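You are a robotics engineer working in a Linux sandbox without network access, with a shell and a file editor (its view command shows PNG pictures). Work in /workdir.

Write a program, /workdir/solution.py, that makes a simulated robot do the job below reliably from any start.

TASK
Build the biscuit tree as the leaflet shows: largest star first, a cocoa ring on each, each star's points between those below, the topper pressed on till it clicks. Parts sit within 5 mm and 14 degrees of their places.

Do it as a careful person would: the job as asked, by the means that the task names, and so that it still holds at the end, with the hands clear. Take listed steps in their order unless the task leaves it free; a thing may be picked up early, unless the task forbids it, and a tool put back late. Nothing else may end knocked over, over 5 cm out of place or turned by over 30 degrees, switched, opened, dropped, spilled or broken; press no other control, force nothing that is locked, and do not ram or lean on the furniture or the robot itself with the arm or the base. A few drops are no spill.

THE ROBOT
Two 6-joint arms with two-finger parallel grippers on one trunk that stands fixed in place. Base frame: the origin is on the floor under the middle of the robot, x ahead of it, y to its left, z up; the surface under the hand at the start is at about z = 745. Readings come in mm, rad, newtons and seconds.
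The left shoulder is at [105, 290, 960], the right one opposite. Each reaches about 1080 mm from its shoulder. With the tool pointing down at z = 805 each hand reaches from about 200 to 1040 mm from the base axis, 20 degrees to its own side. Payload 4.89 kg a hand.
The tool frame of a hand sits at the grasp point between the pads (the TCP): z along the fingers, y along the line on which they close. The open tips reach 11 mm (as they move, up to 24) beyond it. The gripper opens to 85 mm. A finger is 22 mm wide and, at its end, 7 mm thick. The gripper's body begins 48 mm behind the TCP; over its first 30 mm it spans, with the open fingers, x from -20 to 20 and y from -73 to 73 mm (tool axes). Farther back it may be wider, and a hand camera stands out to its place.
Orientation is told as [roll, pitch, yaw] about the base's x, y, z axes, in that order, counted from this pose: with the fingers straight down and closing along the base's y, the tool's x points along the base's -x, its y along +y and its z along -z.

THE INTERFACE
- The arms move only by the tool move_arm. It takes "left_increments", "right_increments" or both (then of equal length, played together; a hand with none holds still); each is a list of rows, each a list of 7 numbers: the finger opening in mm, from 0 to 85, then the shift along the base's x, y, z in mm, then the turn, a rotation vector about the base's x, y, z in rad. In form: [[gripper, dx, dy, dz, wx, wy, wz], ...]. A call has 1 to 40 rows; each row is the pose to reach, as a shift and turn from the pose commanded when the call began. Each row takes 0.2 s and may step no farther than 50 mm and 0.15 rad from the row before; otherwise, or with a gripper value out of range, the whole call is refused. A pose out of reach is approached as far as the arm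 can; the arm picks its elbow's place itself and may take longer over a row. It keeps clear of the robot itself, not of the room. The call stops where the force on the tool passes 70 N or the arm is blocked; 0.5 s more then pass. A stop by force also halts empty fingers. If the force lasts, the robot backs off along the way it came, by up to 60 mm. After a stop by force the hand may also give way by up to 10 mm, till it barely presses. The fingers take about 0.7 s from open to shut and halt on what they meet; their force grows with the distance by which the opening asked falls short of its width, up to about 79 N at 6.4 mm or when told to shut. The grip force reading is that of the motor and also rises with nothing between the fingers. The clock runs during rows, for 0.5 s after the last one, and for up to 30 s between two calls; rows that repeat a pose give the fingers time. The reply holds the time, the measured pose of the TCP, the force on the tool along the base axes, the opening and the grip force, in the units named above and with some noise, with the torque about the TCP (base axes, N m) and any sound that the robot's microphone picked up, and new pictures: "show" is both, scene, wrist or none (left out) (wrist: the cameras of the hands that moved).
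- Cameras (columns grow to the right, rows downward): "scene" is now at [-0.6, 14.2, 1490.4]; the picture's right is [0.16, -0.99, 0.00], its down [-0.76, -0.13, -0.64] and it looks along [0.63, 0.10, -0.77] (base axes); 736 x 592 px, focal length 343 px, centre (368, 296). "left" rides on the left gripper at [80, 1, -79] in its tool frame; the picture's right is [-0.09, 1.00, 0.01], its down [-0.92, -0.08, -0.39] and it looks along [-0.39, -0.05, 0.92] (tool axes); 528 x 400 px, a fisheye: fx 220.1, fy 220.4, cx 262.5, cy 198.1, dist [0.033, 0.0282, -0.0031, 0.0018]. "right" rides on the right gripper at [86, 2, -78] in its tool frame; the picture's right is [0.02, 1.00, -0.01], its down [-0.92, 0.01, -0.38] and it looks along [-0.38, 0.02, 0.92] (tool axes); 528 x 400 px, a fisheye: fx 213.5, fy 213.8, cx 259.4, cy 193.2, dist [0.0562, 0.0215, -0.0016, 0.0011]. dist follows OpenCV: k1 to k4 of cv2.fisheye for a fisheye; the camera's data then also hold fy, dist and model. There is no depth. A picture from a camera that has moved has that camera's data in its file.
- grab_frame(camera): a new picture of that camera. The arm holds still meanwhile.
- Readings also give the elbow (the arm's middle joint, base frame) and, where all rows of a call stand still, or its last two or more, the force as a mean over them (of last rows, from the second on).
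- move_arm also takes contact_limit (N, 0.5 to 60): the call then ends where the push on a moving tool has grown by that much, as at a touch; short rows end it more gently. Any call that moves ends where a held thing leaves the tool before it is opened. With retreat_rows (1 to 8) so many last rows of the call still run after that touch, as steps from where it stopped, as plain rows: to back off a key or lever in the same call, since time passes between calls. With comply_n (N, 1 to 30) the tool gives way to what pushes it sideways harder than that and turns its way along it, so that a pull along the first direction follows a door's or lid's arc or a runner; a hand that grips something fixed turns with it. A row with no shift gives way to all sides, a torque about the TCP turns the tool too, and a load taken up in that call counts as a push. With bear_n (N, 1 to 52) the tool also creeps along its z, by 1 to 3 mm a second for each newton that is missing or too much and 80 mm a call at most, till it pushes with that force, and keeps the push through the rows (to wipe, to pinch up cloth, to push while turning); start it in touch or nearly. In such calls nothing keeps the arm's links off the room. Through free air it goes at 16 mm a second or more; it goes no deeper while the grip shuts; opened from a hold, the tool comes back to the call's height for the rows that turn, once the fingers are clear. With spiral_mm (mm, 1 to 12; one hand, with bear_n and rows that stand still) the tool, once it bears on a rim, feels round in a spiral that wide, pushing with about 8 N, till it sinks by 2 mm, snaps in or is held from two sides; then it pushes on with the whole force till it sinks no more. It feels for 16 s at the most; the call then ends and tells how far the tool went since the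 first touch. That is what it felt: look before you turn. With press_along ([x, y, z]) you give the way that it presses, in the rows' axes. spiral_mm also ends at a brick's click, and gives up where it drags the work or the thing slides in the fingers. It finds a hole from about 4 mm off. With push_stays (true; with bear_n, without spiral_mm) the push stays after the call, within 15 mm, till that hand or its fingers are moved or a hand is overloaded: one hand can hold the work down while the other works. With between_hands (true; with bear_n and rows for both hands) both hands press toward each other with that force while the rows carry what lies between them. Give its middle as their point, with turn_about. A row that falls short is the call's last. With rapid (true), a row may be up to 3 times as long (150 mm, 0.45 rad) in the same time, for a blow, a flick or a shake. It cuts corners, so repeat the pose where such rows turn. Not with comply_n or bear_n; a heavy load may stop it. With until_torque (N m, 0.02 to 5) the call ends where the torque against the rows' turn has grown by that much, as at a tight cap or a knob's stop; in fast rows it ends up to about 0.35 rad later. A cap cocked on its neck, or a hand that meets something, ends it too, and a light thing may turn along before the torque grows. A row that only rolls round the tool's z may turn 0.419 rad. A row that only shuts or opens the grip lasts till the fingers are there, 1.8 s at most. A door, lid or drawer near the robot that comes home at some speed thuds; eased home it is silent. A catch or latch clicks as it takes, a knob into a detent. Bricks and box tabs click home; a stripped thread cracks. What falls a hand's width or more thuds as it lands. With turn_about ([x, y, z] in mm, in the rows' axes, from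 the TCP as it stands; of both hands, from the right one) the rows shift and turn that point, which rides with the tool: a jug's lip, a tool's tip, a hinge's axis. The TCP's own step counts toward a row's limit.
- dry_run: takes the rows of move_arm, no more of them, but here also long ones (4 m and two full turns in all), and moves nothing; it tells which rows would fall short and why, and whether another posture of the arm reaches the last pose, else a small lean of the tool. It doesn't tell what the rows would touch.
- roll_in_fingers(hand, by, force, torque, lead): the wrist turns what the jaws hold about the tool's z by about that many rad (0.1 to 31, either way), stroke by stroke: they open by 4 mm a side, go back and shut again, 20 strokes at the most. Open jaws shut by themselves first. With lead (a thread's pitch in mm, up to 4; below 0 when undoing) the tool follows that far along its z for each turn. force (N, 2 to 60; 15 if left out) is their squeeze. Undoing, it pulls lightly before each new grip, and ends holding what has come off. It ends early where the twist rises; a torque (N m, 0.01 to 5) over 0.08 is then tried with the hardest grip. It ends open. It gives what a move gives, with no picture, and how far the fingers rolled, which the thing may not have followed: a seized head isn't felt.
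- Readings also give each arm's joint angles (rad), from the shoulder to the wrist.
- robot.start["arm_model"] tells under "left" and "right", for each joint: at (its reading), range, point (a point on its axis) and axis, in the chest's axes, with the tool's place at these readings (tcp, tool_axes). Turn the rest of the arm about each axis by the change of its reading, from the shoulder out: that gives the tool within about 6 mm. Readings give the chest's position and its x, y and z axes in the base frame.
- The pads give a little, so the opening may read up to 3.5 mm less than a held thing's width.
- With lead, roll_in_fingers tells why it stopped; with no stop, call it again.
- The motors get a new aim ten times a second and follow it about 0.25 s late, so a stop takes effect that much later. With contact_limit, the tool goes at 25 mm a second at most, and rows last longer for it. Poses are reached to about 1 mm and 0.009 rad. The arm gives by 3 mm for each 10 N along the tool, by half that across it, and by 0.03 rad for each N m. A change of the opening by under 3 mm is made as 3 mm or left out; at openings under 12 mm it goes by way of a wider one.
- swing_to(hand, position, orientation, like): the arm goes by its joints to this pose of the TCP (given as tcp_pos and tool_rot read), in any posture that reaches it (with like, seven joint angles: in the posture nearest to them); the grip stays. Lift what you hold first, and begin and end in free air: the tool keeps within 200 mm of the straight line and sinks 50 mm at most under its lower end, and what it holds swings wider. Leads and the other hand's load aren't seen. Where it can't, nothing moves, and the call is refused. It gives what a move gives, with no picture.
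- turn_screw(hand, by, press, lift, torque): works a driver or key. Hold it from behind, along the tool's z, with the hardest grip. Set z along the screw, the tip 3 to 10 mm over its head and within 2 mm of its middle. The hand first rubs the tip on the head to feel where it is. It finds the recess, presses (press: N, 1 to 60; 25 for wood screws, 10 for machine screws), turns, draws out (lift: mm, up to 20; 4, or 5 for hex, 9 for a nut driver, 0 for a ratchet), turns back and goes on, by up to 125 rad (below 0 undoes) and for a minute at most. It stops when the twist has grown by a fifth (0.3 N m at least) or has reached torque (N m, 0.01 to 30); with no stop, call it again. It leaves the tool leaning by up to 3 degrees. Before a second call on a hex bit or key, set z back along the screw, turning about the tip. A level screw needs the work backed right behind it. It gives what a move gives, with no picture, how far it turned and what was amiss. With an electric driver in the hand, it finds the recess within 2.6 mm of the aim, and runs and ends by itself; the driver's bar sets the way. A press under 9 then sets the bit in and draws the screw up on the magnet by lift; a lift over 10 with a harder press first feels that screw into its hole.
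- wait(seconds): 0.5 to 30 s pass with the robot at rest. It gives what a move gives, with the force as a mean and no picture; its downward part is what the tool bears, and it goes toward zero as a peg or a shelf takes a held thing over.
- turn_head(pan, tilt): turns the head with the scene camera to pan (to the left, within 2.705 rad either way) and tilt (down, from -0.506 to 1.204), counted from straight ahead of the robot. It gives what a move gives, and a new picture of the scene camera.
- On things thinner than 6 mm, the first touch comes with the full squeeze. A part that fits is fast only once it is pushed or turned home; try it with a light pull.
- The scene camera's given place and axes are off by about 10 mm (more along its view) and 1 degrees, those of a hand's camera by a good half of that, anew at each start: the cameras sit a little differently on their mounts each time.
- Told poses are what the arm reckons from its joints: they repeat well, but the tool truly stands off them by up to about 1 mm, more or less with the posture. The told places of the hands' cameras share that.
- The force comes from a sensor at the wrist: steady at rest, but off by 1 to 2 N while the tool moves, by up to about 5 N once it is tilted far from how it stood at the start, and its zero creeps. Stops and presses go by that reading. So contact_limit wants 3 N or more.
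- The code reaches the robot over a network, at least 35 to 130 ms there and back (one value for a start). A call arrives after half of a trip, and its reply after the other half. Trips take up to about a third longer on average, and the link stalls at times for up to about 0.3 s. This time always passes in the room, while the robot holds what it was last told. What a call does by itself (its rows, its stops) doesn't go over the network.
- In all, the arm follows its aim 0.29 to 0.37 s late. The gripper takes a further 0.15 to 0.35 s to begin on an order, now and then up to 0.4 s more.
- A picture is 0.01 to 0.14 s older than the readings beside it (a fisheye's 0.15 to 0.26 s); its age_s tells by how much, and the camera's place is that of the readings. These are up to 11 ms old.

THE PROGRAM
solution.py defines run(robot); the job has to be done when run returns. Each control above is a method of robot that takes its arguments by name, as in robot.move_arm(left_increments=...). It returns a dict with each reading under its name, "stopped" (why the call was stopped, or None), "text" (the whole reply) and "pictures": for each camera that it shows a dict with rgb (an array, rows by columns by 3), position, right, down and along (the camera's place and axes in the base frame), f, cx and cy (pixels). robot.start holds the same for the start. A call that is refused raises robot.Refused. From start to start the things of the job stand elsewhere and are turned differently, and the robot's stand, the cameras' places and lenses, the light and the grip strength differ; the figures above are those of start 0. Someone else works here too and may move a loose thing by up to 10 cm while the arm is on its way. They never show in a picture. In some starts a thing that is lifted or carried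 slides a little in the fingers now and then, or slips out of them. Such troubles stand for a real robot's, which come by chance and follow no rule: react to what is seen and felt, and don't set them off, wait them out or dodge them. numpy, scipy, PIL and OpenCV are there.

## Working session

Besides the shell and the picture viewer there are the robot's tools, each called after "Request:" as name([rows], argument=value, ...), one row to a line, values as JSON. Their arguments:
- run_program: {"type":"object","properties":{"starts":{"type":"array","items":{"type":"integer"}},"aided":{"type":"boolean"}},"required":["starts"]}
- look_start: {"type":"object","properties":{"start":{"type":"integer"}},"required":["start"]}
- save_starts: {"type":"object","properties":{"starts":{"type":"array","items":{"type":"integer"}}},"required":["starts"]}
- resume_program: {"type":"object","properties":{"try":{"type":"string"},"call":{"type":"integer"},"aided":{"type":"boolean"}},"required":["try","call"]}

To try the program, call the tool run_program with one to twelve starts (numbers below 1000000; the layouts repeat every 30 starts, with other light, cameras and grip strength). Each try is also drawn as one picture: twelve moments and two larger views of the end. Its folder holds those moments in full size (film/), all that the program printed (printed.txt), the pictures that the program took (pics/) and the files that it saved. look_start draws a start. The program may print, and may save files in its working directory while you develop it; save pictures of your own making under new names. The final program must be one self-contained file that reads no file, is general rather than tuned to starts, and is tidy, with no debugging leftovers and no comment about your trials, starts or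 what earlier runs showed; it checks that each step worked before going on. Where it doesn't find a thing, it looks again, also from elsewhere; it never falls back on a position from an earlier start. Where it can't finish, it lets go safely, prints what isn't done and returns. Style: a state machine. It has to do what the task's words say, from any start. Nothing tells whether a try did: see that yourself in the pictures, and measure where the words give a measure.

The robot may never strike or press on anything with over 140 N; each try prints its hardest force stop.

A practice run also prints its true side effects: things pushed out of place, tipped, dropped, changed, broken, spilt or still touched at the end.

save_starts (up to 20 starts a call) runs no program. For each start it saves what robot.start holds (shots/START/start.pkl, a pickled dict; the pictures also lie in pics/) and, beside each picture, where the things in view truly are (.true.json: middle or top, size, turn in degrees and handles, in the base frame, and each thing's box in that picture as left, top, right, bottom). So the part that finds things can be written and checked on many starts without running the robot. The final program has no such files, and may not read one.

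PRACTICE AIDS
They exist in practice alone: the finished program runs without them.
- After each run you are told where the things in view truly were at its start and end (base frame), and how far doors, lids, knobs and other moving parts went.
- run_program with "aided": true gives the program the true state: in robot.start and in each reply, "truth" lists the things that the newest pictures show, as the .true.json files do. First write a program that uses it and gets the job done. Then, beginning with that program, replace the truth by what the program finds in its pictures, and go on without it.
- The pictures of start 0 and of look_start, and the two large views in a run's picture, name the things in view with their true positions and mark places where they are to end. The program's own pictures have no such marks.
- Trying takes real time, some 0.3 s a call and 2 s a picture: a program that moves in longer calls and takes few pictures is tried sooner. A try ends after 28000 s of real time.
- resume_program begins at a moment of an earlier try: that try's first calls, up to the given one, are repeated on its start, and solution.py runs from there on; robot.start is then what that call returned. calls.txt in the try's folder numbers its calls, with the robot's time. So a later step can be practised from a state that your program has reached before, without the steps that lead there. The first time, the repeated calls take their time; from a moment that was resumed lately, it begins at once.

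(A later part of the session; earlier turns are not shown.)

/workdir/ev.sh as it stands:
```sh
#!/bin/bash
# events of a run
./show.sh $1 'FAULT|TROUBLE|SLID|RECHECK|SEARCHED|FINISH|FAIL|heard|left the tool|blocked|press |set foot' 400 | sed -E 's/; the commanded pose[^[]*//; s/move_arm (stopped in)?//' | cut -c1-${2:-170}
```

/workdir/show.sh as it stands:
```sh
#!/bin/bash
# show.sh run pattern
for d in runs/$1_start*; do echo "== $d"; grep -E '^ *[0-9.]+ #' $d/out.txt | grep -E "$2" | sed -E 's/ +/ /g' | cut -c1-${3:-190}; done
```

Request:
run_program(starts=[30,31,32,33,34,35,36,37,38,39,40,41])

```text
start 30: the program ran to its end; ended at 1405 s after 812 calls; force stops 0; side effects: none; picture: runs/019_start30/film.png
truly, at the start (base frame, mm): iced star biscuit middle [623.0, 549.0, 787.0], turned -12.0 degrees; cocoa ring biscuit middle [398.0, 566.0, 787.0], turned -83.0 degrees; iced star biscuit middle [513.0, 402.0, 787.0], turned 41.0 degrees; cocoa ring biscuit middle [405.0, 505.0, 787.0], turned -83.0 degrees; iced star biscuit middle [673.0, -102.0, 787.0], turned 55.0 degrees; cocoa ring biscuit middle [412.0, 443.0, 787.0], turned -83.0 degrees; iced star biscuit middle [644.0, 408.0, 787.0], turned -22.0 degrees; cocoa ring biscuit middle [424.0, 339.0, 787.0], turned -83.0 degrees; iced star biscuit middle [494.0, 548.0, 787.0], turned -111.0 degrees; cocoa ring biscuit middle [456.0, -111.0, 787.0], turned -78.0 degrees; iced star biscuit middle [576.0, -209.0, 787.0], turned -179.0 degrees; cocoa ring biscuit middle [468.0, -168.0, 787.0], turned -78.0 degrees; iced star biscuit middle [552.0, -108.0, 787.0], turned -165.0 degrees; cocoa ring biscuit middle [479.0, -224.0, 787.0], turned -78.0 degrees; iced star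 biscuit middle [699.0, -209.0, 787.0], turned 83.0 degrees; cocoa ring biscuit middle [491.0, -281.0, 787.0], turned -78.0 degrees
truly, at the end (base frame, mm): iced star biscuit middle [568.0, 147.0, 768.0], turned -20.0 degrees; cocoa ring biscuit middle [569.0, 147.0, 895.0], turned -98.0 degrees; iced star biscuit middle [569.0, 147.0, 785.0], turned 9.0 degrees; cocoa ring biscuit middle [569.0, 146.0, 861.0], turned -54.0 degrees; iced star biscuit middle [568.0, 147.0, 802.0], turned 39.0 degrees; iced star biscuit middle [569.0, 147.0, 819.0], turned -51.0 degrees; iced star biscuit middle [569.0, 147.0, 835.0], turned -141.0 degrees; iced star biscuit middle [567.0, 147.0, 852.0], turned 129.0 degrees; iced star biscuit middle [568.0, 147.0, 869.0], turned -141.0 degrees; iced star biscuit middle [567.0, 147.0, 886.0], turned 69.0 degrees; cocoa ring biscuit middle [568.0, 147.0, 878.0], turned -64.0 degrees; iced star biscuit middle [568.0, 147.0, 903.0], turned -81.0 degrees; cocoa ring biscuit middle [567.0, 147.0, 912.0], turned -64.0 degrees; marzipan topper middle [568.0, 147.0, 942.0], turned 99.0 degrees; small star board middle [596.0, -201.0, 766.0], turned -78.0 degrees; large star board middle [541.0, 468.0, 766.0], turned -83.0 degrees
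The tree is built and the topper has clicked.

start 31: the program ran to its end; ended at 1345 s after 791 calls; force stops 0; side effects: none; picture: runs/019_start31/film.png
truly, at the start (base frame, mm): iced star biscuit middle [551.0, 309.0, 786.0], turned -88.0 degrees; cocoa ring biscuit middle [430.0, 474.0, 786.0], turned -82.0 degrees; iced star biscuit middle [661.0, 461.0, 786.0], turned -28.0 degrees; cocoa ring biscuit middle [439.0, 412.0, 786.0], turned -82.0 degrees; iced star biscuit middle [664.0, -145.0, 786.0], turned -23.0 degrees; cocoa ring biscuit middle [447.0, 349.0, 786.0], turned -82.0 degrees; iced star biscuit middle [548.0, -237.0, 786.0], turned -4.0 degrees; cocoa ring biscuit middle [462.0, 243.0, 786.0], turned -82.0 degrees; iced star biscuit middle [686.0, 317.0, 786.0], turned -11.0 degrees; cocoa ring biscuit middle [443.0, -116.0, 786.0], turned -88.0 degrees; iced star biscuit middle [529.0, 458.0, 786.0], turned 111.0 degrees; cocoa ring biscuit middle [445.0, -176.0, 786.0], turned -88.0 degrees; iced star biscuit middle [541.0, -130.0, 786.0], turned -22.0 degrees; cocoa ring biscuit middle [447.0, -235.0, 786.0], turned -88.0 degrees; iced star biscuit middle [672.0, -257.0, 786.0], turned -11.0 degrees; cocoa ring biscuit middle [449.0, -295.0, 786.0], turned -88.0 degrees
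truly, at the end (base frame, mm): iced star biscuit middle [605.0, 82.0, 766.0], turned -85.0 degrees; cocoa ring biscuit middle [606.0, 82.0, 897.0], turned -58.0 degrees; iced star biscuit middle [605.0, 82.0, 784.0], turned -55.0 degrees; cocoa ring biscuit middle [606.0, 82.0, 862.0], turned -58.0 degrees; iced star biscuit middle [604.0, 83.0, 801.0], turned -26.0 degrees; iced star biscuit middle [605.0, 82.0, 819.0], turned 4.0 degrees; iced star biscuit middle [605.0, 82.0, 836.0], turned 35.0 degrees; iced star biscuit middle [606.0, 83.0, 853.0], turned 126.0 degrees; iced star biscuit middle [604.0, 83.0, 871.0], turned -25.0 degrees; iced star biscuit middle [604.0, 83.0, 888.0], turned -55.0 degrees; cocoa ring biscuit middle [604.0, 82.0, 879.0], turned -113.0 degrees; iced star biscuit middle [604.0, 83.0, 906.0], turned 35.0 degrees; cocoa ring biscuit middle [604.0, 82.0, 914.0], turned -113.0 degrees; marzipan topper middle [605.0, 82.0, 945.0], turned 95.0 degrees; small star board middle [569.0, -231.0, 765.0], turned -88.0 degrees; large star board middle [579.0, 377.0, 765.0], turned -82.0 degrees
The tree is built and the topper has clicked.

start 32: the program ran to its end; ended at 1574 s after 917 calls; force stops 0; side effects: none; picture: runs/019_start32/film.png
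truly, at the start (base frame, mm): iced star biscuit middle [538.0, 336.0, 798.0], turned -29.0 degrees; cocoa ring biscuit middle [413.0, 503.0, 798.0], turned 155.0 degrees; iced star biscuit middle [745.0, -144.0, 798.0], turned 154.0 degrees; cocoa ring biscuit middle [423.0, 439.0, 798.0], turned -82.0 degrees; iced star biscuit middle [648.0, 493.0, 798.0], turned -35.0 degrees; cocoa ring biscuit middle [432.0, 376.0, 798.0], turned -82.0 degrees; iced star biscuit middle [674.0, 347.0, 798.0], turned -49.0 degrees; cocoa ring biscuit middle [448.0, 268.0, 798.0], turned -82.0 degrees; iced star biscuit middle [655.0, -264.0, 798.0], turned 5.0 degrees; cocoa ring biscuit middle [522.0, -173.0, 798.0], turned -73.0 degrees; iced star biscuit middle [513.0, 488.0, 798.0], turned -11.0 degrees; cocoa ring biscuit middle [539.0, -231.0, 798.0], turned -73.0 degrees; iced star biscuit middle [621.0, -161.0, 798.0], turned -7.0 degrees; cocoa ring biscuit middle [556.0, -289.0, 798.0], turned -4.0 degrees; iced star biscuit middle [783.0, -252.0, 798.0], turned -21.0 degrees; cocoa ring biscuit middle [574.0, -346.0, 798.0], turned -73.0 degrees
truly, at the end (base frame, mm): iced star biscuit middle [639.0, 65.0, 778.0], turned -17.0 degrees; cocoa ring biscuit middle [639.0, 65.0, 910.0], turned -131.0 degrees; iced star biscuit middle [639.0, 65.0, 795.0], turned 133.0 degrees; cocoa ring biscuit middle [640.0, 65.0, 892.0], turned -50.0 degrees; iced star biscuit middle [639.0, 64.0, 813.0], turned -77.0 degrees; iced star biscuit middle [640.0, 64.0, 831.0], turned -47.0 degrees; iced star biscuit middle [639.0, 65.0, 848.0], turned -17.0 degrees; iced star biscuit middle [640.0, 65.0, 866.0], turned 73.0 degrees; iced star biscuit middle [639.0, 65.0, 883.0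], turned -17.0 degrees; iced star biscuit middle [639.0, 66.0, 901.0], turned -47.0 degrees; cocoa ring biscuit middle [640.0, 65.0, 875.0], turned -60.0 degrees; iced star biscuit middle [639.0, 65.0, 919.0], turned -137.0 degrees; cocoa ring biscuit middle [639.0, 65.0, 928.0], turned -71.0 degrees; marzipan topper middle [639.0, 65.0, 959.0], turned 103.0 degrees; large star board middle [566.0, 406.0, 776.0], turned -82.0 degrees; salt shaker middle [960.0, -222.0, 805.0], turned 24.0 degrees
AIM: the biscuit does not stay over the dowel
CHOOSE: the next biscuit was not found
CHOOSE: the next biscuit was not found
The tree is built and the topper has clicked.

start 33: the program ran to its end; ended at 1188 s after 718 calls; force stops 0; side effects: none; picture: runs/019_start33/film.png
truly, at the start (base frame, mm): iced star biscuit middle [499.0, 419.0, 781.0], turned -43.0 degrees; cocoa ring biscuit middle [414.0, 594.0, 781.0], turned -93.0 degrees; iced star biscuit middle [628.0, 543.0, 781.0], turned 142.0 degrees; cocoa ring biscuit middle [411.0, 534.0, 781.0], turned -93.0 degrees; iced star biscuit middle [626.0, 404.0, 781.0], turned -73.0 degrees; cocoa ring biscuit middle [409.0, 474.0, 781.0], turned -93.0 degrees; iced star biscuit middle [704.0, -56.0, 781.0], turned 22.0 degrees; cocoa ring biscuit middle [404.0, 372.0, 781.0], turned -93.0 degrees; iced star biscuit middle [583.0, -126.0, 781.0], turned -40.0 degrees; cocoa ring biscuit middle [501.0, 1.0, 781.0], turned -96.0 degrees; iced star biscuit middle [503.0, 562.0, 781.0], turned -110.0 degrees; cocoa ring biscuit middle [495.0, -55.0, 781.0], turned -96.0 degrees; iced star biscuit middle [591.0, -24.0, 781.0], turned 175.0 degrees; cocoa ring biscuit middle [488.0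, -111.0, 781.0], turned -96.0 degrees; iced star biscuit middle [697.0, -162.0, 781.0], turned -19.0 degrees; cocoa ring biscuit middle [482.0, -167.0, 781.0], turned -96.0 degrees
truly, at the end (base frame, mm): iced star biscuit middle [587.0, 192.0, 763.0], turned -34.0 degrees; cocoa ring biscuit middle [586.0, 193.0, 903.0], turned -112.0 degrees; iced star biscuit middle [586.0, 193.0, 779.0], turned 116.0 degrees; cocoa ring biscuit middle [586.0, 193.0, 870.0], turned -112.0 degrees; iced star biscuit middle [586.0, 192.0, 796.0], turned -95.0 degrees; iced star biscuit middle [586.0, 191.0, 812.0], turned 56.0 degrees; iced star biscuit middle [586.0, 191.0, 829.0], turned -34.0 degrees; iced star biscuit middle [586.0, 192.0, 845.0], turned -65.0 degrees; iced star biscuit middle [586.0, 192.0, 862.0], turned -154.0 degrees; iced star biscuit middle [585.0, 192.0, 878.0], turned -64.0 degrees; iced star biscuit middle [586.0, 192.0, 895.0], turned 26.0 degrees; cocoa ring biscuit middle [586.0, 192.0, 886.0], turned -122.0 degrees; marzipan topper middle [586.0, 192.0, 933.0], turned -95.0 degrees; large star board middle [537.0, 478.0, 761.0], turned -93.0 degrees; small star board middle [603.0, -124.0, 761.0], turned -96.0 degrees; marble tree stand middle [586.0, 192.0, 831.0], turned -140.0 degrees
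The tree is built and the topper has clicked.

start 34: the program ran to its end; ended at 1440 s after 839 calls; force stops 0; side effects: none; picture: runs/019_start34/film.png
truly, at the start (base frame, mm): iced star biscuit middle [516.0, 198.0, 797.0], turned 31.0 degrees; cocoa ring biscuit middle [408.0, 371.0, 797.0], turned -87.0 degrees; iced star biscuit middle [636.0, 341.0, 797.0], turned -114.0 degrees; cocoa ring biscuit middle [412.0, 308.0, 797.0], turned -87.0 degrees; iced star biscuit middle [681.0, -171.0, 797.0], turned -64.0 degrees; cocoa ring biscuit middle [416.0, 245.0, 797.0], turned -87.0 degrees; iced star biscuit middle [569.0, -267.0, 797.0], turned 2.0 degrees; cocoa ring biscuit middle [422.0, 138.0, 797.0], turned -87.0 degrees; iced star biscuit middle [650.0, 196.0, 797.0], turned -49.0 degrees; cocoa ring biscuit middle [460.0, -151.0, 797.0], turned 115.0 degrees; iced star biscuit middle [505.0, 348.0, 797.0], turned 95.0 degrees; cocoa ring biscuit middle [465.0, -210.0, 797.0], turned -86.0 degrees; iced star biscuit middle [558.0, -161.0, 797.0], turned 140.0 degrees; cocoa ring biscuit middle [469.0, -269.0, 797.0], turned -86.0 degrees; iced star biscuit middle [694.0, -282.0, 797.0], turned 129.0 degrees; cocoa ring biscuit middle [473.0, -328.0, 797.0], turned -86.0 degrees
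truly, at the end (base frame, mm): iced star biscuit middle [621.0, -14.0, 777.0], turned 34.0 degrees; cocoa ring biscuit middle [621.0, -15.0, 924.0], turned -59.0 degrees; iced star biscuit middle [621.0, -14.0, 794.0], turned -116.0 degrees; cocoa ring biscuit middle [621.0, -15.0, 890.0], turned -59.0 degrees; iced star biscuit middle [621.0, -14.0, 812.0], turned -87.0 degrees; iced star biscuit middle [620.0, -14.0, 829.0], turned 4.0 degrees; iced star biscuit middle [621.0, -15.0, 846.0], turned -27.0 degrees; iced star biscuit middle [621.0, -15.0, 864.0], turned 124.0 degrees; iced star biscuit middle [621.0, -14.0, 881.0], turned 154.0 degrees; iced star biscuit middle [621.0, -14.0, 898.0], turned 124.0 degrees; iced star biscuit middle [620.0, -14.0, 916.0], turned 154.0 degrees; cocoa ring biscuit middle [620.0, -14.0, 907.0], turned -69.0 degrees; marzipan topper middle [621.0, -14.0, 955.0], turned 94.0 degrees; small star board middle [590.0, -261.0, 776.0], turned -86.0 degrees; large star board middle [549.0, 263.0, 776.0], turned -87.0 degrees; marble tree stand middle [621.0, -14.0, 849.0], turned -73.0 degrees
The tree is built and the topper has clicked.

start 35: the program ran to its end; ended at 1273 s after 788 calls; force stops 0; side effects: none; picture: runs/019_start35/film.png
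truly, at the start (base frame, mm): iced star biscuit middle [521.0, 229.0, 786.0], turned -153.0 degrees; cocoa ring biscuit middle [455.0, 423.0, 786.0], turned -99.0 degrees; iced star biscuit middle [678.0, -261.0, 786.0], turned 74.0 degrees; cocoa ring biscuit middle [444.0, 361.0, 786.0], turned -99.0 degrees; iced star biscuit middle [671.0, 343.0, 786.0], turned 55.0 degrees; cocoa ring biscuit middle [434.0, 298.0, 786.0], turned -99.0 degrees; iced star biscuit middle [551.0, -338.0, 786.0], turned 29.0 degrees; cocoa ring biscuit middle [416.0, 192.0, 786.0], turned -99.0 degrees; iced star biscuit middle [652.0, 198.0, 786.0], turned 88.0 degrees; cocoa ring biscuit middle [462.0, -205.0, 786.0], turned -95.0 degrees; iced star biscuit middle [544.0, 379.0, 786.0], turned -44.0 degrees; cocoa ring biscuit middle [457.0, -265.0, 786.0], turned -95.0 degrees; iced star biscuit middle [558.0, -231.0, 786.0], turned 179.0 degrees; cocoa ring biscuit middle [452.0, -324.0, 786.0], turned -95.0 degrees; iced star biscuit middle [672.0, -373.0, 786.0], turned -110.0 degrees; cocoa ring biscuit middle [447.0, -383.0, 786.0], turned -95.0 degrees
truly, at the end (base frame, mm): iced star biscuit middle [586.0, -34.0, 767.0], turned -157.0 degrees; cocoa ring biscuit middle [586.0, -35.0, 914.0], turned -114.0 degrees; iced star biscuit middle [586.0, -35.0, 784.0], turned 53.0 degrees; cocoa ring biscuit middle [587.0, -35.0, 879.0], turned -115.0 degrees; iced star biscuit middle [586.0, -35.0, 801.0], turned 23.0 degrees; iced star biscuit middle [586.0, -35.0, 819.0], turned 53.0 degrees; iced star biscuit middle [586.0, -34.0, 836.0], turned 83.0 degrees; iced star biscuit middle [586.0, -34.0, 853.0], turned -7.0 degrees; iced star biscuit middle [586.0, -35.0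, 871.0], turned -157.0 degrees; iced star biscuit middle [586.0, -35.0, 888.0], turned -127.0 degrees; iced star biscuit middle [586.0, -35.0, 905.0], turned 143.0 degrees; cocoa ring biscuit middle [585.0, -35.0, 897.0], turned -125.0 degrees; marzipan topper middle [586.0, -35.0, 945.0], turned -96.0 degrees; small star board middle [573.0, -335.0, 765.0], turned -95.0 degrees; large star board middle [568.0, 286.0, 765.0], turned -99.0 degrees; salt shaker middle [479.0, -610.0, 794.0], turned -112.0 degrees
The tree is built and the topper has clicked.

start 36: the program ran to its end; ended at 1260 s after 764 calls; force stops 0; side effects: none; picture: runs/019_start36/film.png
truly, at the start (base frame, mm): iced star biscuit middle [618.0, 181.0, 797.0], turned 131.0 degrees; cocoa ring biscuit middle [485.0, 332.0, 797.0], turned -77.0 degrees; iced star biscuit middle [712.0, 341.0, 797.0], turned -61.0 degrees; cocoa ring biscuit middle [499.0, 271.0, 797.0], turned -77.0 degrees; iced star biscuit middle [749.0, 202.0, 797.0], turned 82.0 degrees; cocoa ring biscuit middle [513.0, 210.0, 797.0], turned -77.0 degrees; iced star biscuit middle [705.0, -314.0, 797.0], turned -69.0 degrees; cocoa ring biscuit middle [537.0, 108.0, 797.0], turned -77.0 degrees; iced star biscuit middle [596.0, -409.0, 797.0], turned 24.0 degrees; cocoa ring biscuit middle [488.0, -296.0, 797.0], turned -56.0 degrees; iced star biscuit middle [583.0, 325.0, 797.0], turned 34.0 degrees; cocoa ring biscuit middle [492.0, -354.0, 797.0], turned -86.0 degrees; iced star biscuit middle [584.0, -304.0, 797.0], turned -20.0 degrees; cocoa ring biscuit middle [497.0, -412.0, 797.0], turned -86.0 degrees; iced star biscuit middle [719.0, -424.0, 797.0], turned -9.0 degrees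; cocoa ring biscuit middle [501.0, -471.0, 797.0], turned -86.0 degrees
truly, at the end (base frame, mm): iced star biscuit middle [660.0, -64.0, 778.0], turned 98.0 degrees; cocoa ring biscuit middle [660.0, -65.0, 889.0], turned -9.0 degrees; iced star biscuit middle [660.0, -64.0, 795.0], turned -112.0 degrees; iced star biscuit middle [660.0, -64.0, 812.0], turned 99.0 degrees; iced star biscuit middle [660.0, -65.0, 829.0], turned -51.0 degrees; iced star biscuit middle [659.0, -65.0, 846.0], turned -21.0 degrees; iced star biscuit middle [660.0, -65.0, 863.0], turned 9.0 degrees; iced star biscuit middle [659.0, -65.0, 880.0], turned -22.0 degrees; cocoa ring biscuit middle [660.0, -65.0, 872.0], turned -64.0 degrees; iced star biscuit middle [659.0, -65.0, 897.0], turned -51.0 degrees; cocoa ring biscuit middle [660.0, -65.0, 906.0], turned -64.0 degrees; iced star biscuit middle [659.0, -65.0, 915.0], turned -141.0 degrees; cocoa ring biscuit middle [660.0, -65.0, 923.0], turned -64.0 degrees; marzipan topper middle [660.0, -64.0, 954.0], turned -82.0 degrees; small star board middle [616.0, -403.0, 776.0], turned -86.0 degrees; large star board middle [640.0, 250.0, 776.0], turned -77.0 degrees
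The tree is built and the topper has clicked.

start 37: the program ran to its end; ended at 1595 s after 899 calls; force stops 0; side effects: none; picture: runs/019_start37/film.png
truly, at the start (base frame, mm): iced star biscuit middle [633.0, 351.0, 780.0], turned 119.0 degrees; cocoa ring biscuit middle [412.0, 368.0, 780.0], turned -83.0 degrees; iced star biscuit middle [525.0, 207.0, 780.0], turned -71.0 degrees; cocoa ring biscuit middle [419.0, 307.0, 780.0], turned -83.0 degrees; iced star biscuit middle [656.0, -202.0, 780.0], turned 46.0 degrees; cocoa ring biscuit middle [426.0, 247.0, 780.0], turned 92.0 degrees; iced star biscuit middle [550.0, -296.0, 780.0], turned 3.0 degrees; cocoa ring biscuit middle [438.0, 145.0, 780.0], turned -83.0 degrees; iced star biscuit middle [654.0, 213.0, 780.0], turned -129.0 degrees; cocoa ring biscuit middle [443.0, -187.0, 780.0], turned -140.0 degrees; iced star biscuit middle [506.0, 350.0, 780.0], turned -28.0 degrees; cocoa ring biscuit middle [449.0, -244.0, 780.0], turned -85.0 degrees; iced star biscuit middle [538.0, -194.0, 780.0], turned -109.0 degrees; cocoa ring biscuit middle [454.0, -301.0, 780.0], turned -85.0 degrees; iced star biscuit middle [671.0, -308.0, 780.0], turned -8.0 degrees; cocoa ring biscuit middle [460.0, -358.0, 780.0], turned -85.0 degrees
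truly, at the end (base frame, mm): iced star biscuit middle [610.0, 20.0, 762.0], turned 96.0 degrees; cocoa ring biscuit middle [610.0, 20.0, 869.0], turned -56.0 degrees; iced star biscuit middle [610.0, 20.0, 778.0], turned -54.0 degrees; iced star biscuit middle [610.0, 21.0, 795.0], turned 36.0 degrees; iced star biscuit middle [610.0, 21.0, 811.0], turned 6.0 degrees; iced star biscuit middle [610.0, 20.0, 828.0], turned -144.0 degrees; iced star biscuit middle [610.0, 20.0, 845.0], turned 6.0 degrees; iced star biscuit middle [610.0, 21.0, 861.0], turned -84.0 degrees; cocoa ring biscuit middle [610.0, 21.0, 853.0], turned -111.0 degrees; iced star biscuit middle [610.0, 21.0, 878.0], turned -54.0 degrees; cocoa ring biscuit middle [610.0, 21.0, 886.0], turned -67.0 degrees; iced star biscuit middle [610.0, 21.0, 895.0], turned 36.0 degrees; cocoa ring biscuit middle [609.0, 21.0, 903.0], turned -67.0 degrees; marzipan topper middle [610.0, 20.0, 933.0], turned 95.0 degrees; small star board middle [570.0, -290.0, 760.0], turned -85.0 degrees; large star board middle [553.0, 271.0, 760.0], turned -83.0 degrees
LOCATE: the biscuit is not where it was
LOCATE: the biscuit is not where it was
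LOCATE: the biscuit is not where it was
LOCATE: the biscuit is not where it was
LOCATE: the biscuit is not where it was
The tree is built and the topper has clicked.

start 38: the program ran to its end; ended at 1350 s after 811 calls; force stops 0; side effects: none; picture: runs/019_start38/film.png
truly, at the start (base frame, mm): iced star biscuit middle [416.0, 381.0, 781.0], turned 9.0 degrees; cocoa ring biscuit middle [318.0, 558.0, 781.0], turned -89.0 degrees; iced star biscuit middle [543.0, 517.0, 781.0], turned -105.0 degrees; cocoa ring biscuit middle [319.0, 495.0, 781.0], turned -89.0 degrees; iced star biscuit middle [600.0, -47.0, 781.0], turned -58.0 degrees; cocoa ring biscuit middle [319.0, 433.0, 781.0], turned -89.0 degrees; iced star biscuit middle [549.0, 373.0, 781.0], turned -128.0 degrees; cocoa ring biscuit middle [320.0, 327.0, 781.0], turned -89.0 degrees; iced star biscuit middle [413.0, 530.0, 781.0], turned -52.0 degrees; cocoa ring biscuit middle [380.0, -48.0, 781.0], turned -80.0 degrees; iced star biscuit middle [499.0, -152.0, 781.0], turned -31.0 degrees; cocoa ring biscuit middle [390.0, -106.0, 781.0], turned -80.0 degrees; iced star biscuit middle [478.0, -48.0, 781.0], turned -10.0 degrees; cocoa ring biscuit middle [400.0, -164.0, 781.0], turned -80.0 degrees; iced star biscuit middle [623.0, -156.0, 781.0], turned -3.0 degrees; cocoa ring biscuit middle [410.0, -222.0, 781.0], turned -80.0 degrees
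truly, at the end (base frame, mm): iced star biscuit middle [510.0, 158.0, 761.0], turned 36.0 degrees; cocoa ring biscuit middle [510.0, 157.0, 890.0], turned -59.0 degrees; iced star biscuit middle [511.0, 158.0, 778.0], turned -114.0 degrees; iced star biscuit middle [510.0, 158.0, 796.0], turned -24.0 degrees; iced star biscuit middle [510.0, 157.0, 813.0], turned -114.0 degrees; iced star biscuit middle [510.0, 157.0, 830.0], turned -25.0 degrees; iced star biscuit middle [510.0, 157.0, 847.0], turned -55.0 degrees; iced star biscuit middle [511.0, 158.0, 864.0], turned -25.0 degrees; iced star biscuit middle [510.0, 158.0, 881.0], turned -55.0 degrees; cocoa ring biscuit middle [510.0, 158.0, 873.0], turned -111.0 degrees; iced star biscuit middle [510.0, 157.0, 898.0], turned -25.0 degrees; cocoa ring biscuit middle [509.0, 158.0, 907.0], turned -113.0 degrees; marzipan topper middle [510.0, 158.0, 938.0], turned 95.0 degrees; small star board middle [519.0, -144.0, 760.0], turned -80.0 degrees; large star board middle [452.0, 444.0, 760.0], turned -89.0 degrees; marble tree stand middle [510.0, 158.0, 832.0], turned -87.0 degrees
LOCATE: the biscuit is not where it was
The tree is built and the topper has clicked.

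start 39: the program ran to its end; ended at 1314 s after 817 calls; force stops 0; side effects: none; picture: runs/019_start39/film.png
truly, at the start (base frame, mm): iced star biscuit middle [766.0, 422.0, 779.0], turned -128.0 degrees; cocoa ring biscuit middle [544.0, 478.0, 779.0], turned -93.0 degrees; iced star biscuit middle [718.0, -168.0, 779.0], turned 4.0 degrees; cocoa ring biscuit middle [540.0, 415.0, 779.0], turned -93.0 degrees; iced star biscuit middle [630.0, 294.0, 779.0], turned 1.0 degrees; cocoa ring biscuit middle [537.0, 353.0, 779.0], turned -93.0 degrees; iced star biscuit middle [763.0, 277.0, 779.0], turned 124.0 degrees; cocoa ring biscuit middle [531.0, 247.0, 779.0], turned -93.0 degrees; iced star biscuit middle [588.0, -236.0, 779.0], turned 38.0 degrees; cocoa ring biscuit middle [508.0, -100.0, 779.0], turned -99.0 degrees; iced star biscuit middle [637.0, 444.0, 779.0], turned -79.0 degrees; cocoa ring biscuit middle [500.0, -158.0, 779.0], turned -99.0 degrees; iced star biscuit middle [602.0, -131.0, 779.0], turned -88.0 degrees; cocoa ring biscuit middle [491.0, -216.0, 779.0], turned -99.0 degrees; iced star biscuit middle [706.0, -279.0, 779.0], turned 73.0 degrees; cocoa ring biscuit middle [482.0, -275.0, 779.0], turned -99.0 degrees
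truly, at the end (base frame, mm): iced star biscuit middle [652.0, 21.0, 760.0], turned -155.0 degrees; cocoa ring biscuit middle [652.0, 22.0, 906.0], turned -113.0 degrees; iced star biscuit middle [651.0, 21.0, 777.0], turned -5.0 degrees; cocoa ring biscuit middle [652.0, 22.0, 889.0], turned -113.0 degrees; iced star biscuit middle [653.0, 22.0, 794.0], turned 24.0 degrees; iced star biscuit middle [653.0, 21.0, 811.0], turned 115.0 degrees; iced star biscuit middle [653.0, 22.0, 828.0], turned 24.0 degrees; iced star biscuit middle [652.0, 21.0, 846.0], turned -66.0 degrees; iced star biscuit middle [653.0, 22.0, 863.0], turned -96.0 degrees; iced star biscuit middle [653.0, 21.0, 880.0], turned 54.0 degrees; iced star biscuit middle [653.0, 21.0, 897.0], turned 24.0 degrees; marzipan topper middle [652.0, 21.0, 937.0], turned 84.0 degrees; small star board middle [610.0, -235.0, 758.0], turned -99.0 degrees; large star board middle [670.0, 355.0, 758.0], turned -93.0 degrees; marble tree stand middle [652.0, 21.0, 831.0], turned -70.0 degrees; salt shaker middle [923.0, 284.0, 787.0], turned -9.0 degrees
LOCATE: the biscuit is not where it was
The tree is built and the topper has clicked.

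start 40: the program ran to its end; ended at 1297 s after 750 calls; force stops 0; side effects: none; picture: runs/019_start40/film.png
truly, at the start (base frame, mm): iced star biscuit middle [652.0, 454.0, 783.0], turned -103.0 degrees; cocoa ring biscuit middle [428.0, 450.0, 783.0], turned -78.0 degrees; iced star biscuit middle [686.0, 317.0, 783.0], turned -6.0 degrees; cocoa ring biscuit middle [441.0, 390.0, 783.0], turned -78.0 degrees; iced star biscuit middle [556.0, 299.0, 783.0], turned 100.0 degrees; cocoa ring biscuit middle [453.0, 330.0, 783.0], turned -78.0 degrees; iced star biscuit middle [695.0, -167.0, 783.0], turned 170.0 degrees; cocoa ring biscuit middle [475.0, 228.0, 783.0], turned -78.0 degrees; iced star biscuit middle [524.0, 442.0, 783.0], turned -128.0 degrees; cocoa ring biscuit middle [481.0, -148.0, 783.0], turned 138.0 degrees; iced star biscuit middle [587.0, -260.0, 783.0], turned -37.0 degrees; cocoa ring biscuit middle [485.0, -205.0, 783.0], turned -86.0 degrees; iced star biscuit middle [576.0, -157.0, 783.0], turned -20.0 degrees; cocoa ring biscuit middle [489.0, -263.0, 783.0], turned -86.0 degrees; iced star biscuit middle [708.0, -275.0, 783.0], turned -2.0 degrees; cocoa ring biscuit middle [494.0, -320.0, 783.0], turned -86.0 degrees
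truly, at the end (base frame, mm): iced star biscuit middle [641.0, 75.0, 764.0], turned -142.0 degrees; cocoa ring biscuit middle [642.0, 74.0, 890.0], turned -54.0 degrees; iced star biscuit middle [641.0, 74.0, 781.0], turned 8.0 degrees; cocoa ring biscuit middle [641.0, 74.0, 856.0], turned -54.0 degrees; iced star biscuit middle [641.0, 75.0, 798.0], turned 99.0 degrees; iced star biscuit middle [641.0, 74.0, 814.0], turned -172.0 degrees; iced star biscuit middle [642.0, 74.0, 831.0], turned -142.0 degrees; iced star biscuit middle [641.0, 75.0, 848.0], turned -52.0 degrees; iced star biscuit middle [641.0, 74.0, 865.0], turned -22.0 degrees; iced star biscuit middle [641.0, 74.0, 882.0], turned -52.0 degrees; cocoa ring biscuit middle [641.0, 75.0, 873.0], turned -64.0 degrees; iced star biscuit middle [641.0, 75.0, 899.0], turned -22.0 degrees; cocoa ring biscuit middle [640.0, 74.0, 907.0], turned -64.0 degrees; marzipan topper middle [641.0, 74.0, 937.0], turned 98.0 degrees; small star board middle [607.0, -254.0, 762.0], turned -86.0 degrees; large star board middle [579.0, 366.0, 762.0], turned -78.0 degrees
The tree is built and the topper has clicked.

start 41: the program ran to its end; ended at 1289 s after 787 calls; force stops 0; side effects: none; picture: runs/019_start41/film.png
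truly, at the start (base frame, mm): iced star biscuit middle [572.0, 131.0, 790.0], turned -142.0 degrees; cocoa ring biscuit middle [443.0, 276.0, 790.0], turned -77.0 degrees; iced star biscuit middle [662.0, 285.0, 790.0], turned 46.0 degrees; cocoa ring biscuit middle [456.0, 218.0, 790.0], turned -77.0 degrees; iced star biscuit middle [664.0, -312.0, 790.0], turned -60.0 degrees; cocoa ring biscuit middle [470.0, 159.0, 790.0], turned -77.0 degrees; iced star biscuit middle [564.0, -410.0, 790.0], turned 160.0 degrees; cocoa ring biscuit middle [494.0, 60.0, 790.0], turned -77.0 degrees; iced star biscuit middle [698.0, 151.0, 790.0], turned -154.0 degrees; cocoa ring biscuit middle [454.0, -306.0, 790.0], turned -82.0 degrees; iced star biscuit middle [537.0, 270.0, 790.0], turned -82.0 degrees; cocoa ring biscuit middle [461.0, -362.0, 790.0], turned -82.0 degrees; iced star biscuit middle [547.0, -309.0, 790.0], turned 177.0 degrees; cocoa ring biscuit middle [469.0, -418.0, 790.0], turned -82.0 degrees; iced star biscuit middle [683.0, -417.0, 790.0], turned -5.0 degrees; cocoa ring biscuit middle [476.0, -474.0, 790.0], turned -82.0 degrees
truly, at the end (base frame, mm): iced star biscuit middle [617.0, -82.0, 771.0], turned -139.0 degrees; cocoa ring biscuit middle [617.0, -83.0, 878.0], turned -7.0 degrees; iced star biscuit middle [617.0, -83.0, 788.0], turned 71.0 degrees; iced star biscuit middle [616.0, -83.0, 804.0], turned -80.0 degrees; iced star biscuit middle [616.0, -83.0, 821.0], turned -169.0 degrees; iced star biscuit middle [616.0, -83.0, 837.0], turned -140.0 degrees; iced star biscuit middle [617.0, -83.0, 854.0], turned -49.0 degrees; iced star biscuit middle [617.0, -83.0, 870.0], turned 161.0 degrees; iced star biscuit middle [617.0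, -84.0, 887.0], turned -50.0 degrees; cocoa ring biscuit middle [617.0, -84.0, 895.0], turned -62.0 degrees; iced star biscuit middle [617.0, -83.0, 903.0], turned 41.0 degrees; cocoa ring biscuit middle [616.0, -84.0, 911.0], turned -62.0 degrees; marzipan topper middle [616.0, -83.0, 941.0], turned -80.0 degrees; small star board middle [583.0, -402.0, 770.0], turned -82.0 degrees; large star board middle [592.0, 197.0, 770.0], turned -77.0 degrees; marble tree stand middle [616.0, -83.0, 839.0], turned -71.0 degrees
The tree is built and the topper has clicked.
```

```bash
cd /workdir && ls && wc -l src/*.py && ./ev.sh 019 | head -100
```

```text
dev
ev.sh
mk.sh
pics
runs
shots
show.sh
solution.py
src
start0
v
   60 src/a_head.py
  387 src/b_vision.py
   49 src/bb_views.py
  142 src/c_hand.py
   58 src/d_grips.py
  670 src/e_build.py
 1366 total
== runs/019_start30
1377.3 #793 set foot-tip [ 0.24 0.1 -12.55]
1394.2 #806 !! None ['heard: snap']
1395.4 #807 press True 8.8 32.7:3 32.0:15 31.8:17 31.2:18 32.3:1
1405.3 #812 FINISH 18 True
== runs/019_start31
1318.6 #773 set foot-tip [ -0.16 -0.6 -12.27]
1334.2 #785 !! None ['heard: snap']
1335.3 #786 press True 10.1 32.6:2 31.8:12 31.6:14 31.1:15 32.4:-0
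1344.8 #791 FINISH 18 True
== runs/019_start32
 551.0 #317 SLID d [-0.5 0.5 3.8] dyaw -0.08 sl [-3.7 -2.4] gf 4.0 
 673.7 #396 TROUBLE aim 8 the biscuit does not stay over the dowel right [633.7 45.3 972.2] h 72.36 gf 2.4
1227.9 #747 TROUBLE choose 17 the next biscuit was not found right [650.9 16. 982.1] h 102.79 gf 0.0
1234.5 #754 RECHECK SEARCH 
1273.8 #770 SEARCHED 0 of 1 []
1273.8 #770 TROUBLE choose 17 the next biscuit was not found left [540.5 338.7 991.6] h 320 gf 0.0
1290.2 #777 RECHECK SEARCH 
1330.7 #793 SEARCHED 1 of 1 ['Ring [ 591.6 -404. 801.7] yaw 12.7 sl [0. 0.]']
1548.3 #898 set foot-tip [ -0.33 0.07 -12.26]
1564.2 #911 !! None ['heard: snap']
1565.3 #912 press True 10.0 30.9:3 30.3:14 30.2:16 29.3:18 30.4:1
1574.3 #917 FINISH 18 True
== runs/019_start33
1029.2 #619 SLID d [-0.1 0.3 1.5] dyaw -0.26 sl [-3.2 4.6] gf 2.4 
1162.4 #699 set foot-tip [-0.84 -0.12 -8.27]
1178.1 #712 !! None ['heard: snap']
1179.2 #713 press True 10.2 33.6:4 32.7:14 32.4:16 32.0:17 33.2:1
1188.5 #718 FINISH 18 True
== runs/019_start34
1412.9 #820 set foot-tip [ 0.1 0.12 -12.74]
1429.5 #833 !! None ['heard: snap']
1430.6 #834 press True 9.1 32.0:3 31.0:15 31.0:17 30.1:17 31.4:0
1439.8 #839 FINISH 18 True
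== runs/019_start35
1251.2 #772 set foot-tip [ -0.13 0.03 -12.03]
1263.5 #782 !! None ['heard: snap']
1264.5 #783 press True 9.5 31.2:2 30.5:8 30.3:10 29.8:12 31.0:-1
1273.4 #788 FINISH 18 True
== runs/019_start36
1238.1 #749 set foot-tip [ 0.06 0.13 -12.43]
1249.6 #758 !! None ['heard: snap']
1250.7 #759 press True 9.3 32.6:2 32.2:8 32.1:10 31.0:9 32.7:0
1259.9 #764 FINISH 18 True
== runs/019_start37
 929.2 #558 TROUBLE locate 14 the biscuit is not where it was right [ 678.2 -326. 836.7] h 112.53 gf 0.1
 938.9 #565 RECHECK SEARCH 
 978.5 #580 SEARCHED 4 of 4 []
 995.2 #584 TROUBLE locate 14 the biscuit is not where it was right [ 659. -322.4 836.4] h 52.77 gf 0.1
1005.0 #591 RECHECK SEARCH 
1044.3 #606 SEARCHED 4 of 4 []
1060.6 #610 TROUBLE locate 14 the biscuit is not where it was right [ 678.4 -325.4 837. ] h 112.77 gf 0.0
1070.4 #617 RECHECK SEARCH 
1110.9 #632 SEARCHED 4 of 4 []
1127.9 #636 TROUBLE locate 14 the biscuit is not where it was right [ 658.8 -322.9 836.8] h 52.76 gf 0.1
1137.7 #643 RECHECK SEARCH 
1176.5 #658 SEARCHED 4 of 4 []
1195.0 #662 TROUBLE locate 14 the biscuit is not where it was right [ 690.5 -310. 836.8] h 172.45 gf 0.0
1206.3 #669 RECHECK SEARCH 
1246.2 #684 SEARCHED 4 of 4 []
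1569.0 #880 set foot-tip [ 0.48 0.42 -10.48]
1584.8 #893 !! None ['heard: snap']
1585.8 #894 press True 9.5 33.3:3 32.8:15 32.8:17 31.7:18 32.6:1
1595.1 #899 FINISH 18 True
== runs/019_start38
 383.2 #218 TROUBLE locate 5 the biscuit is not where it was right [722.5 -27.7 838.2] h 77.09 gf 0.0
 392.9 #225 RECHECK SEARCH 
 431.7 #241 SEARCHED 13 of 13 []
1327.9 #795 set foot-tip [ -0.23 0.07 -12.09]
1340.0 #805 !! None ['heard: snap']
1341.1 #806 press True 8.8 32.8:3 32.1:12 32.1:11 31.3:13 32.6:1
1349.8 #811 FINISH 18 True
== runs/019_start39
 489.2 #291 TROUBLE locate 7 the biscuit is not where it was right [ 848.2 -186.5 839.2] h 58.91 gf 0.1
 498.9 #298 RECHECK SEARCH 
 537.4 #314 SEARCHED 12 of 11 ['Ring [ 573. -325.3 753.8] yaw 54.2 sl [0. 0.]']
1289.9 #798 set foot-tip [ 0.48 0.08 -12.98]
1304.7 #811 !! None ['heard: snap']
1305.7 #812 press True 10.1 32.6:3 32.2:15 32.0:17 31.0:18 32.4:1
1314.3 #817 FINISH 18 True
== runs/019_start40
1269.7 #731 set foot-tip [ 0.29 0.1 -11.01]
1286.2 #744 !! None ['heard: snap']
1287.3 #745 press True 9.9 32.7:2 32.3:13 32.2:15 31.2:15 32.5:-1
1297.2 #750 FINISH 18 True
== runs/019_start41
1265.7 #770 set foot-tip [ -0.14 -0.33 -11.95]
1278.7 #781 !! None ['heard: snap']
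1279.8 #782 press True 9.1 31.7:2 31.3:11 31.2:12 30.3:13 31.8:-0
1288.8 #787 FINISH 18 True
```

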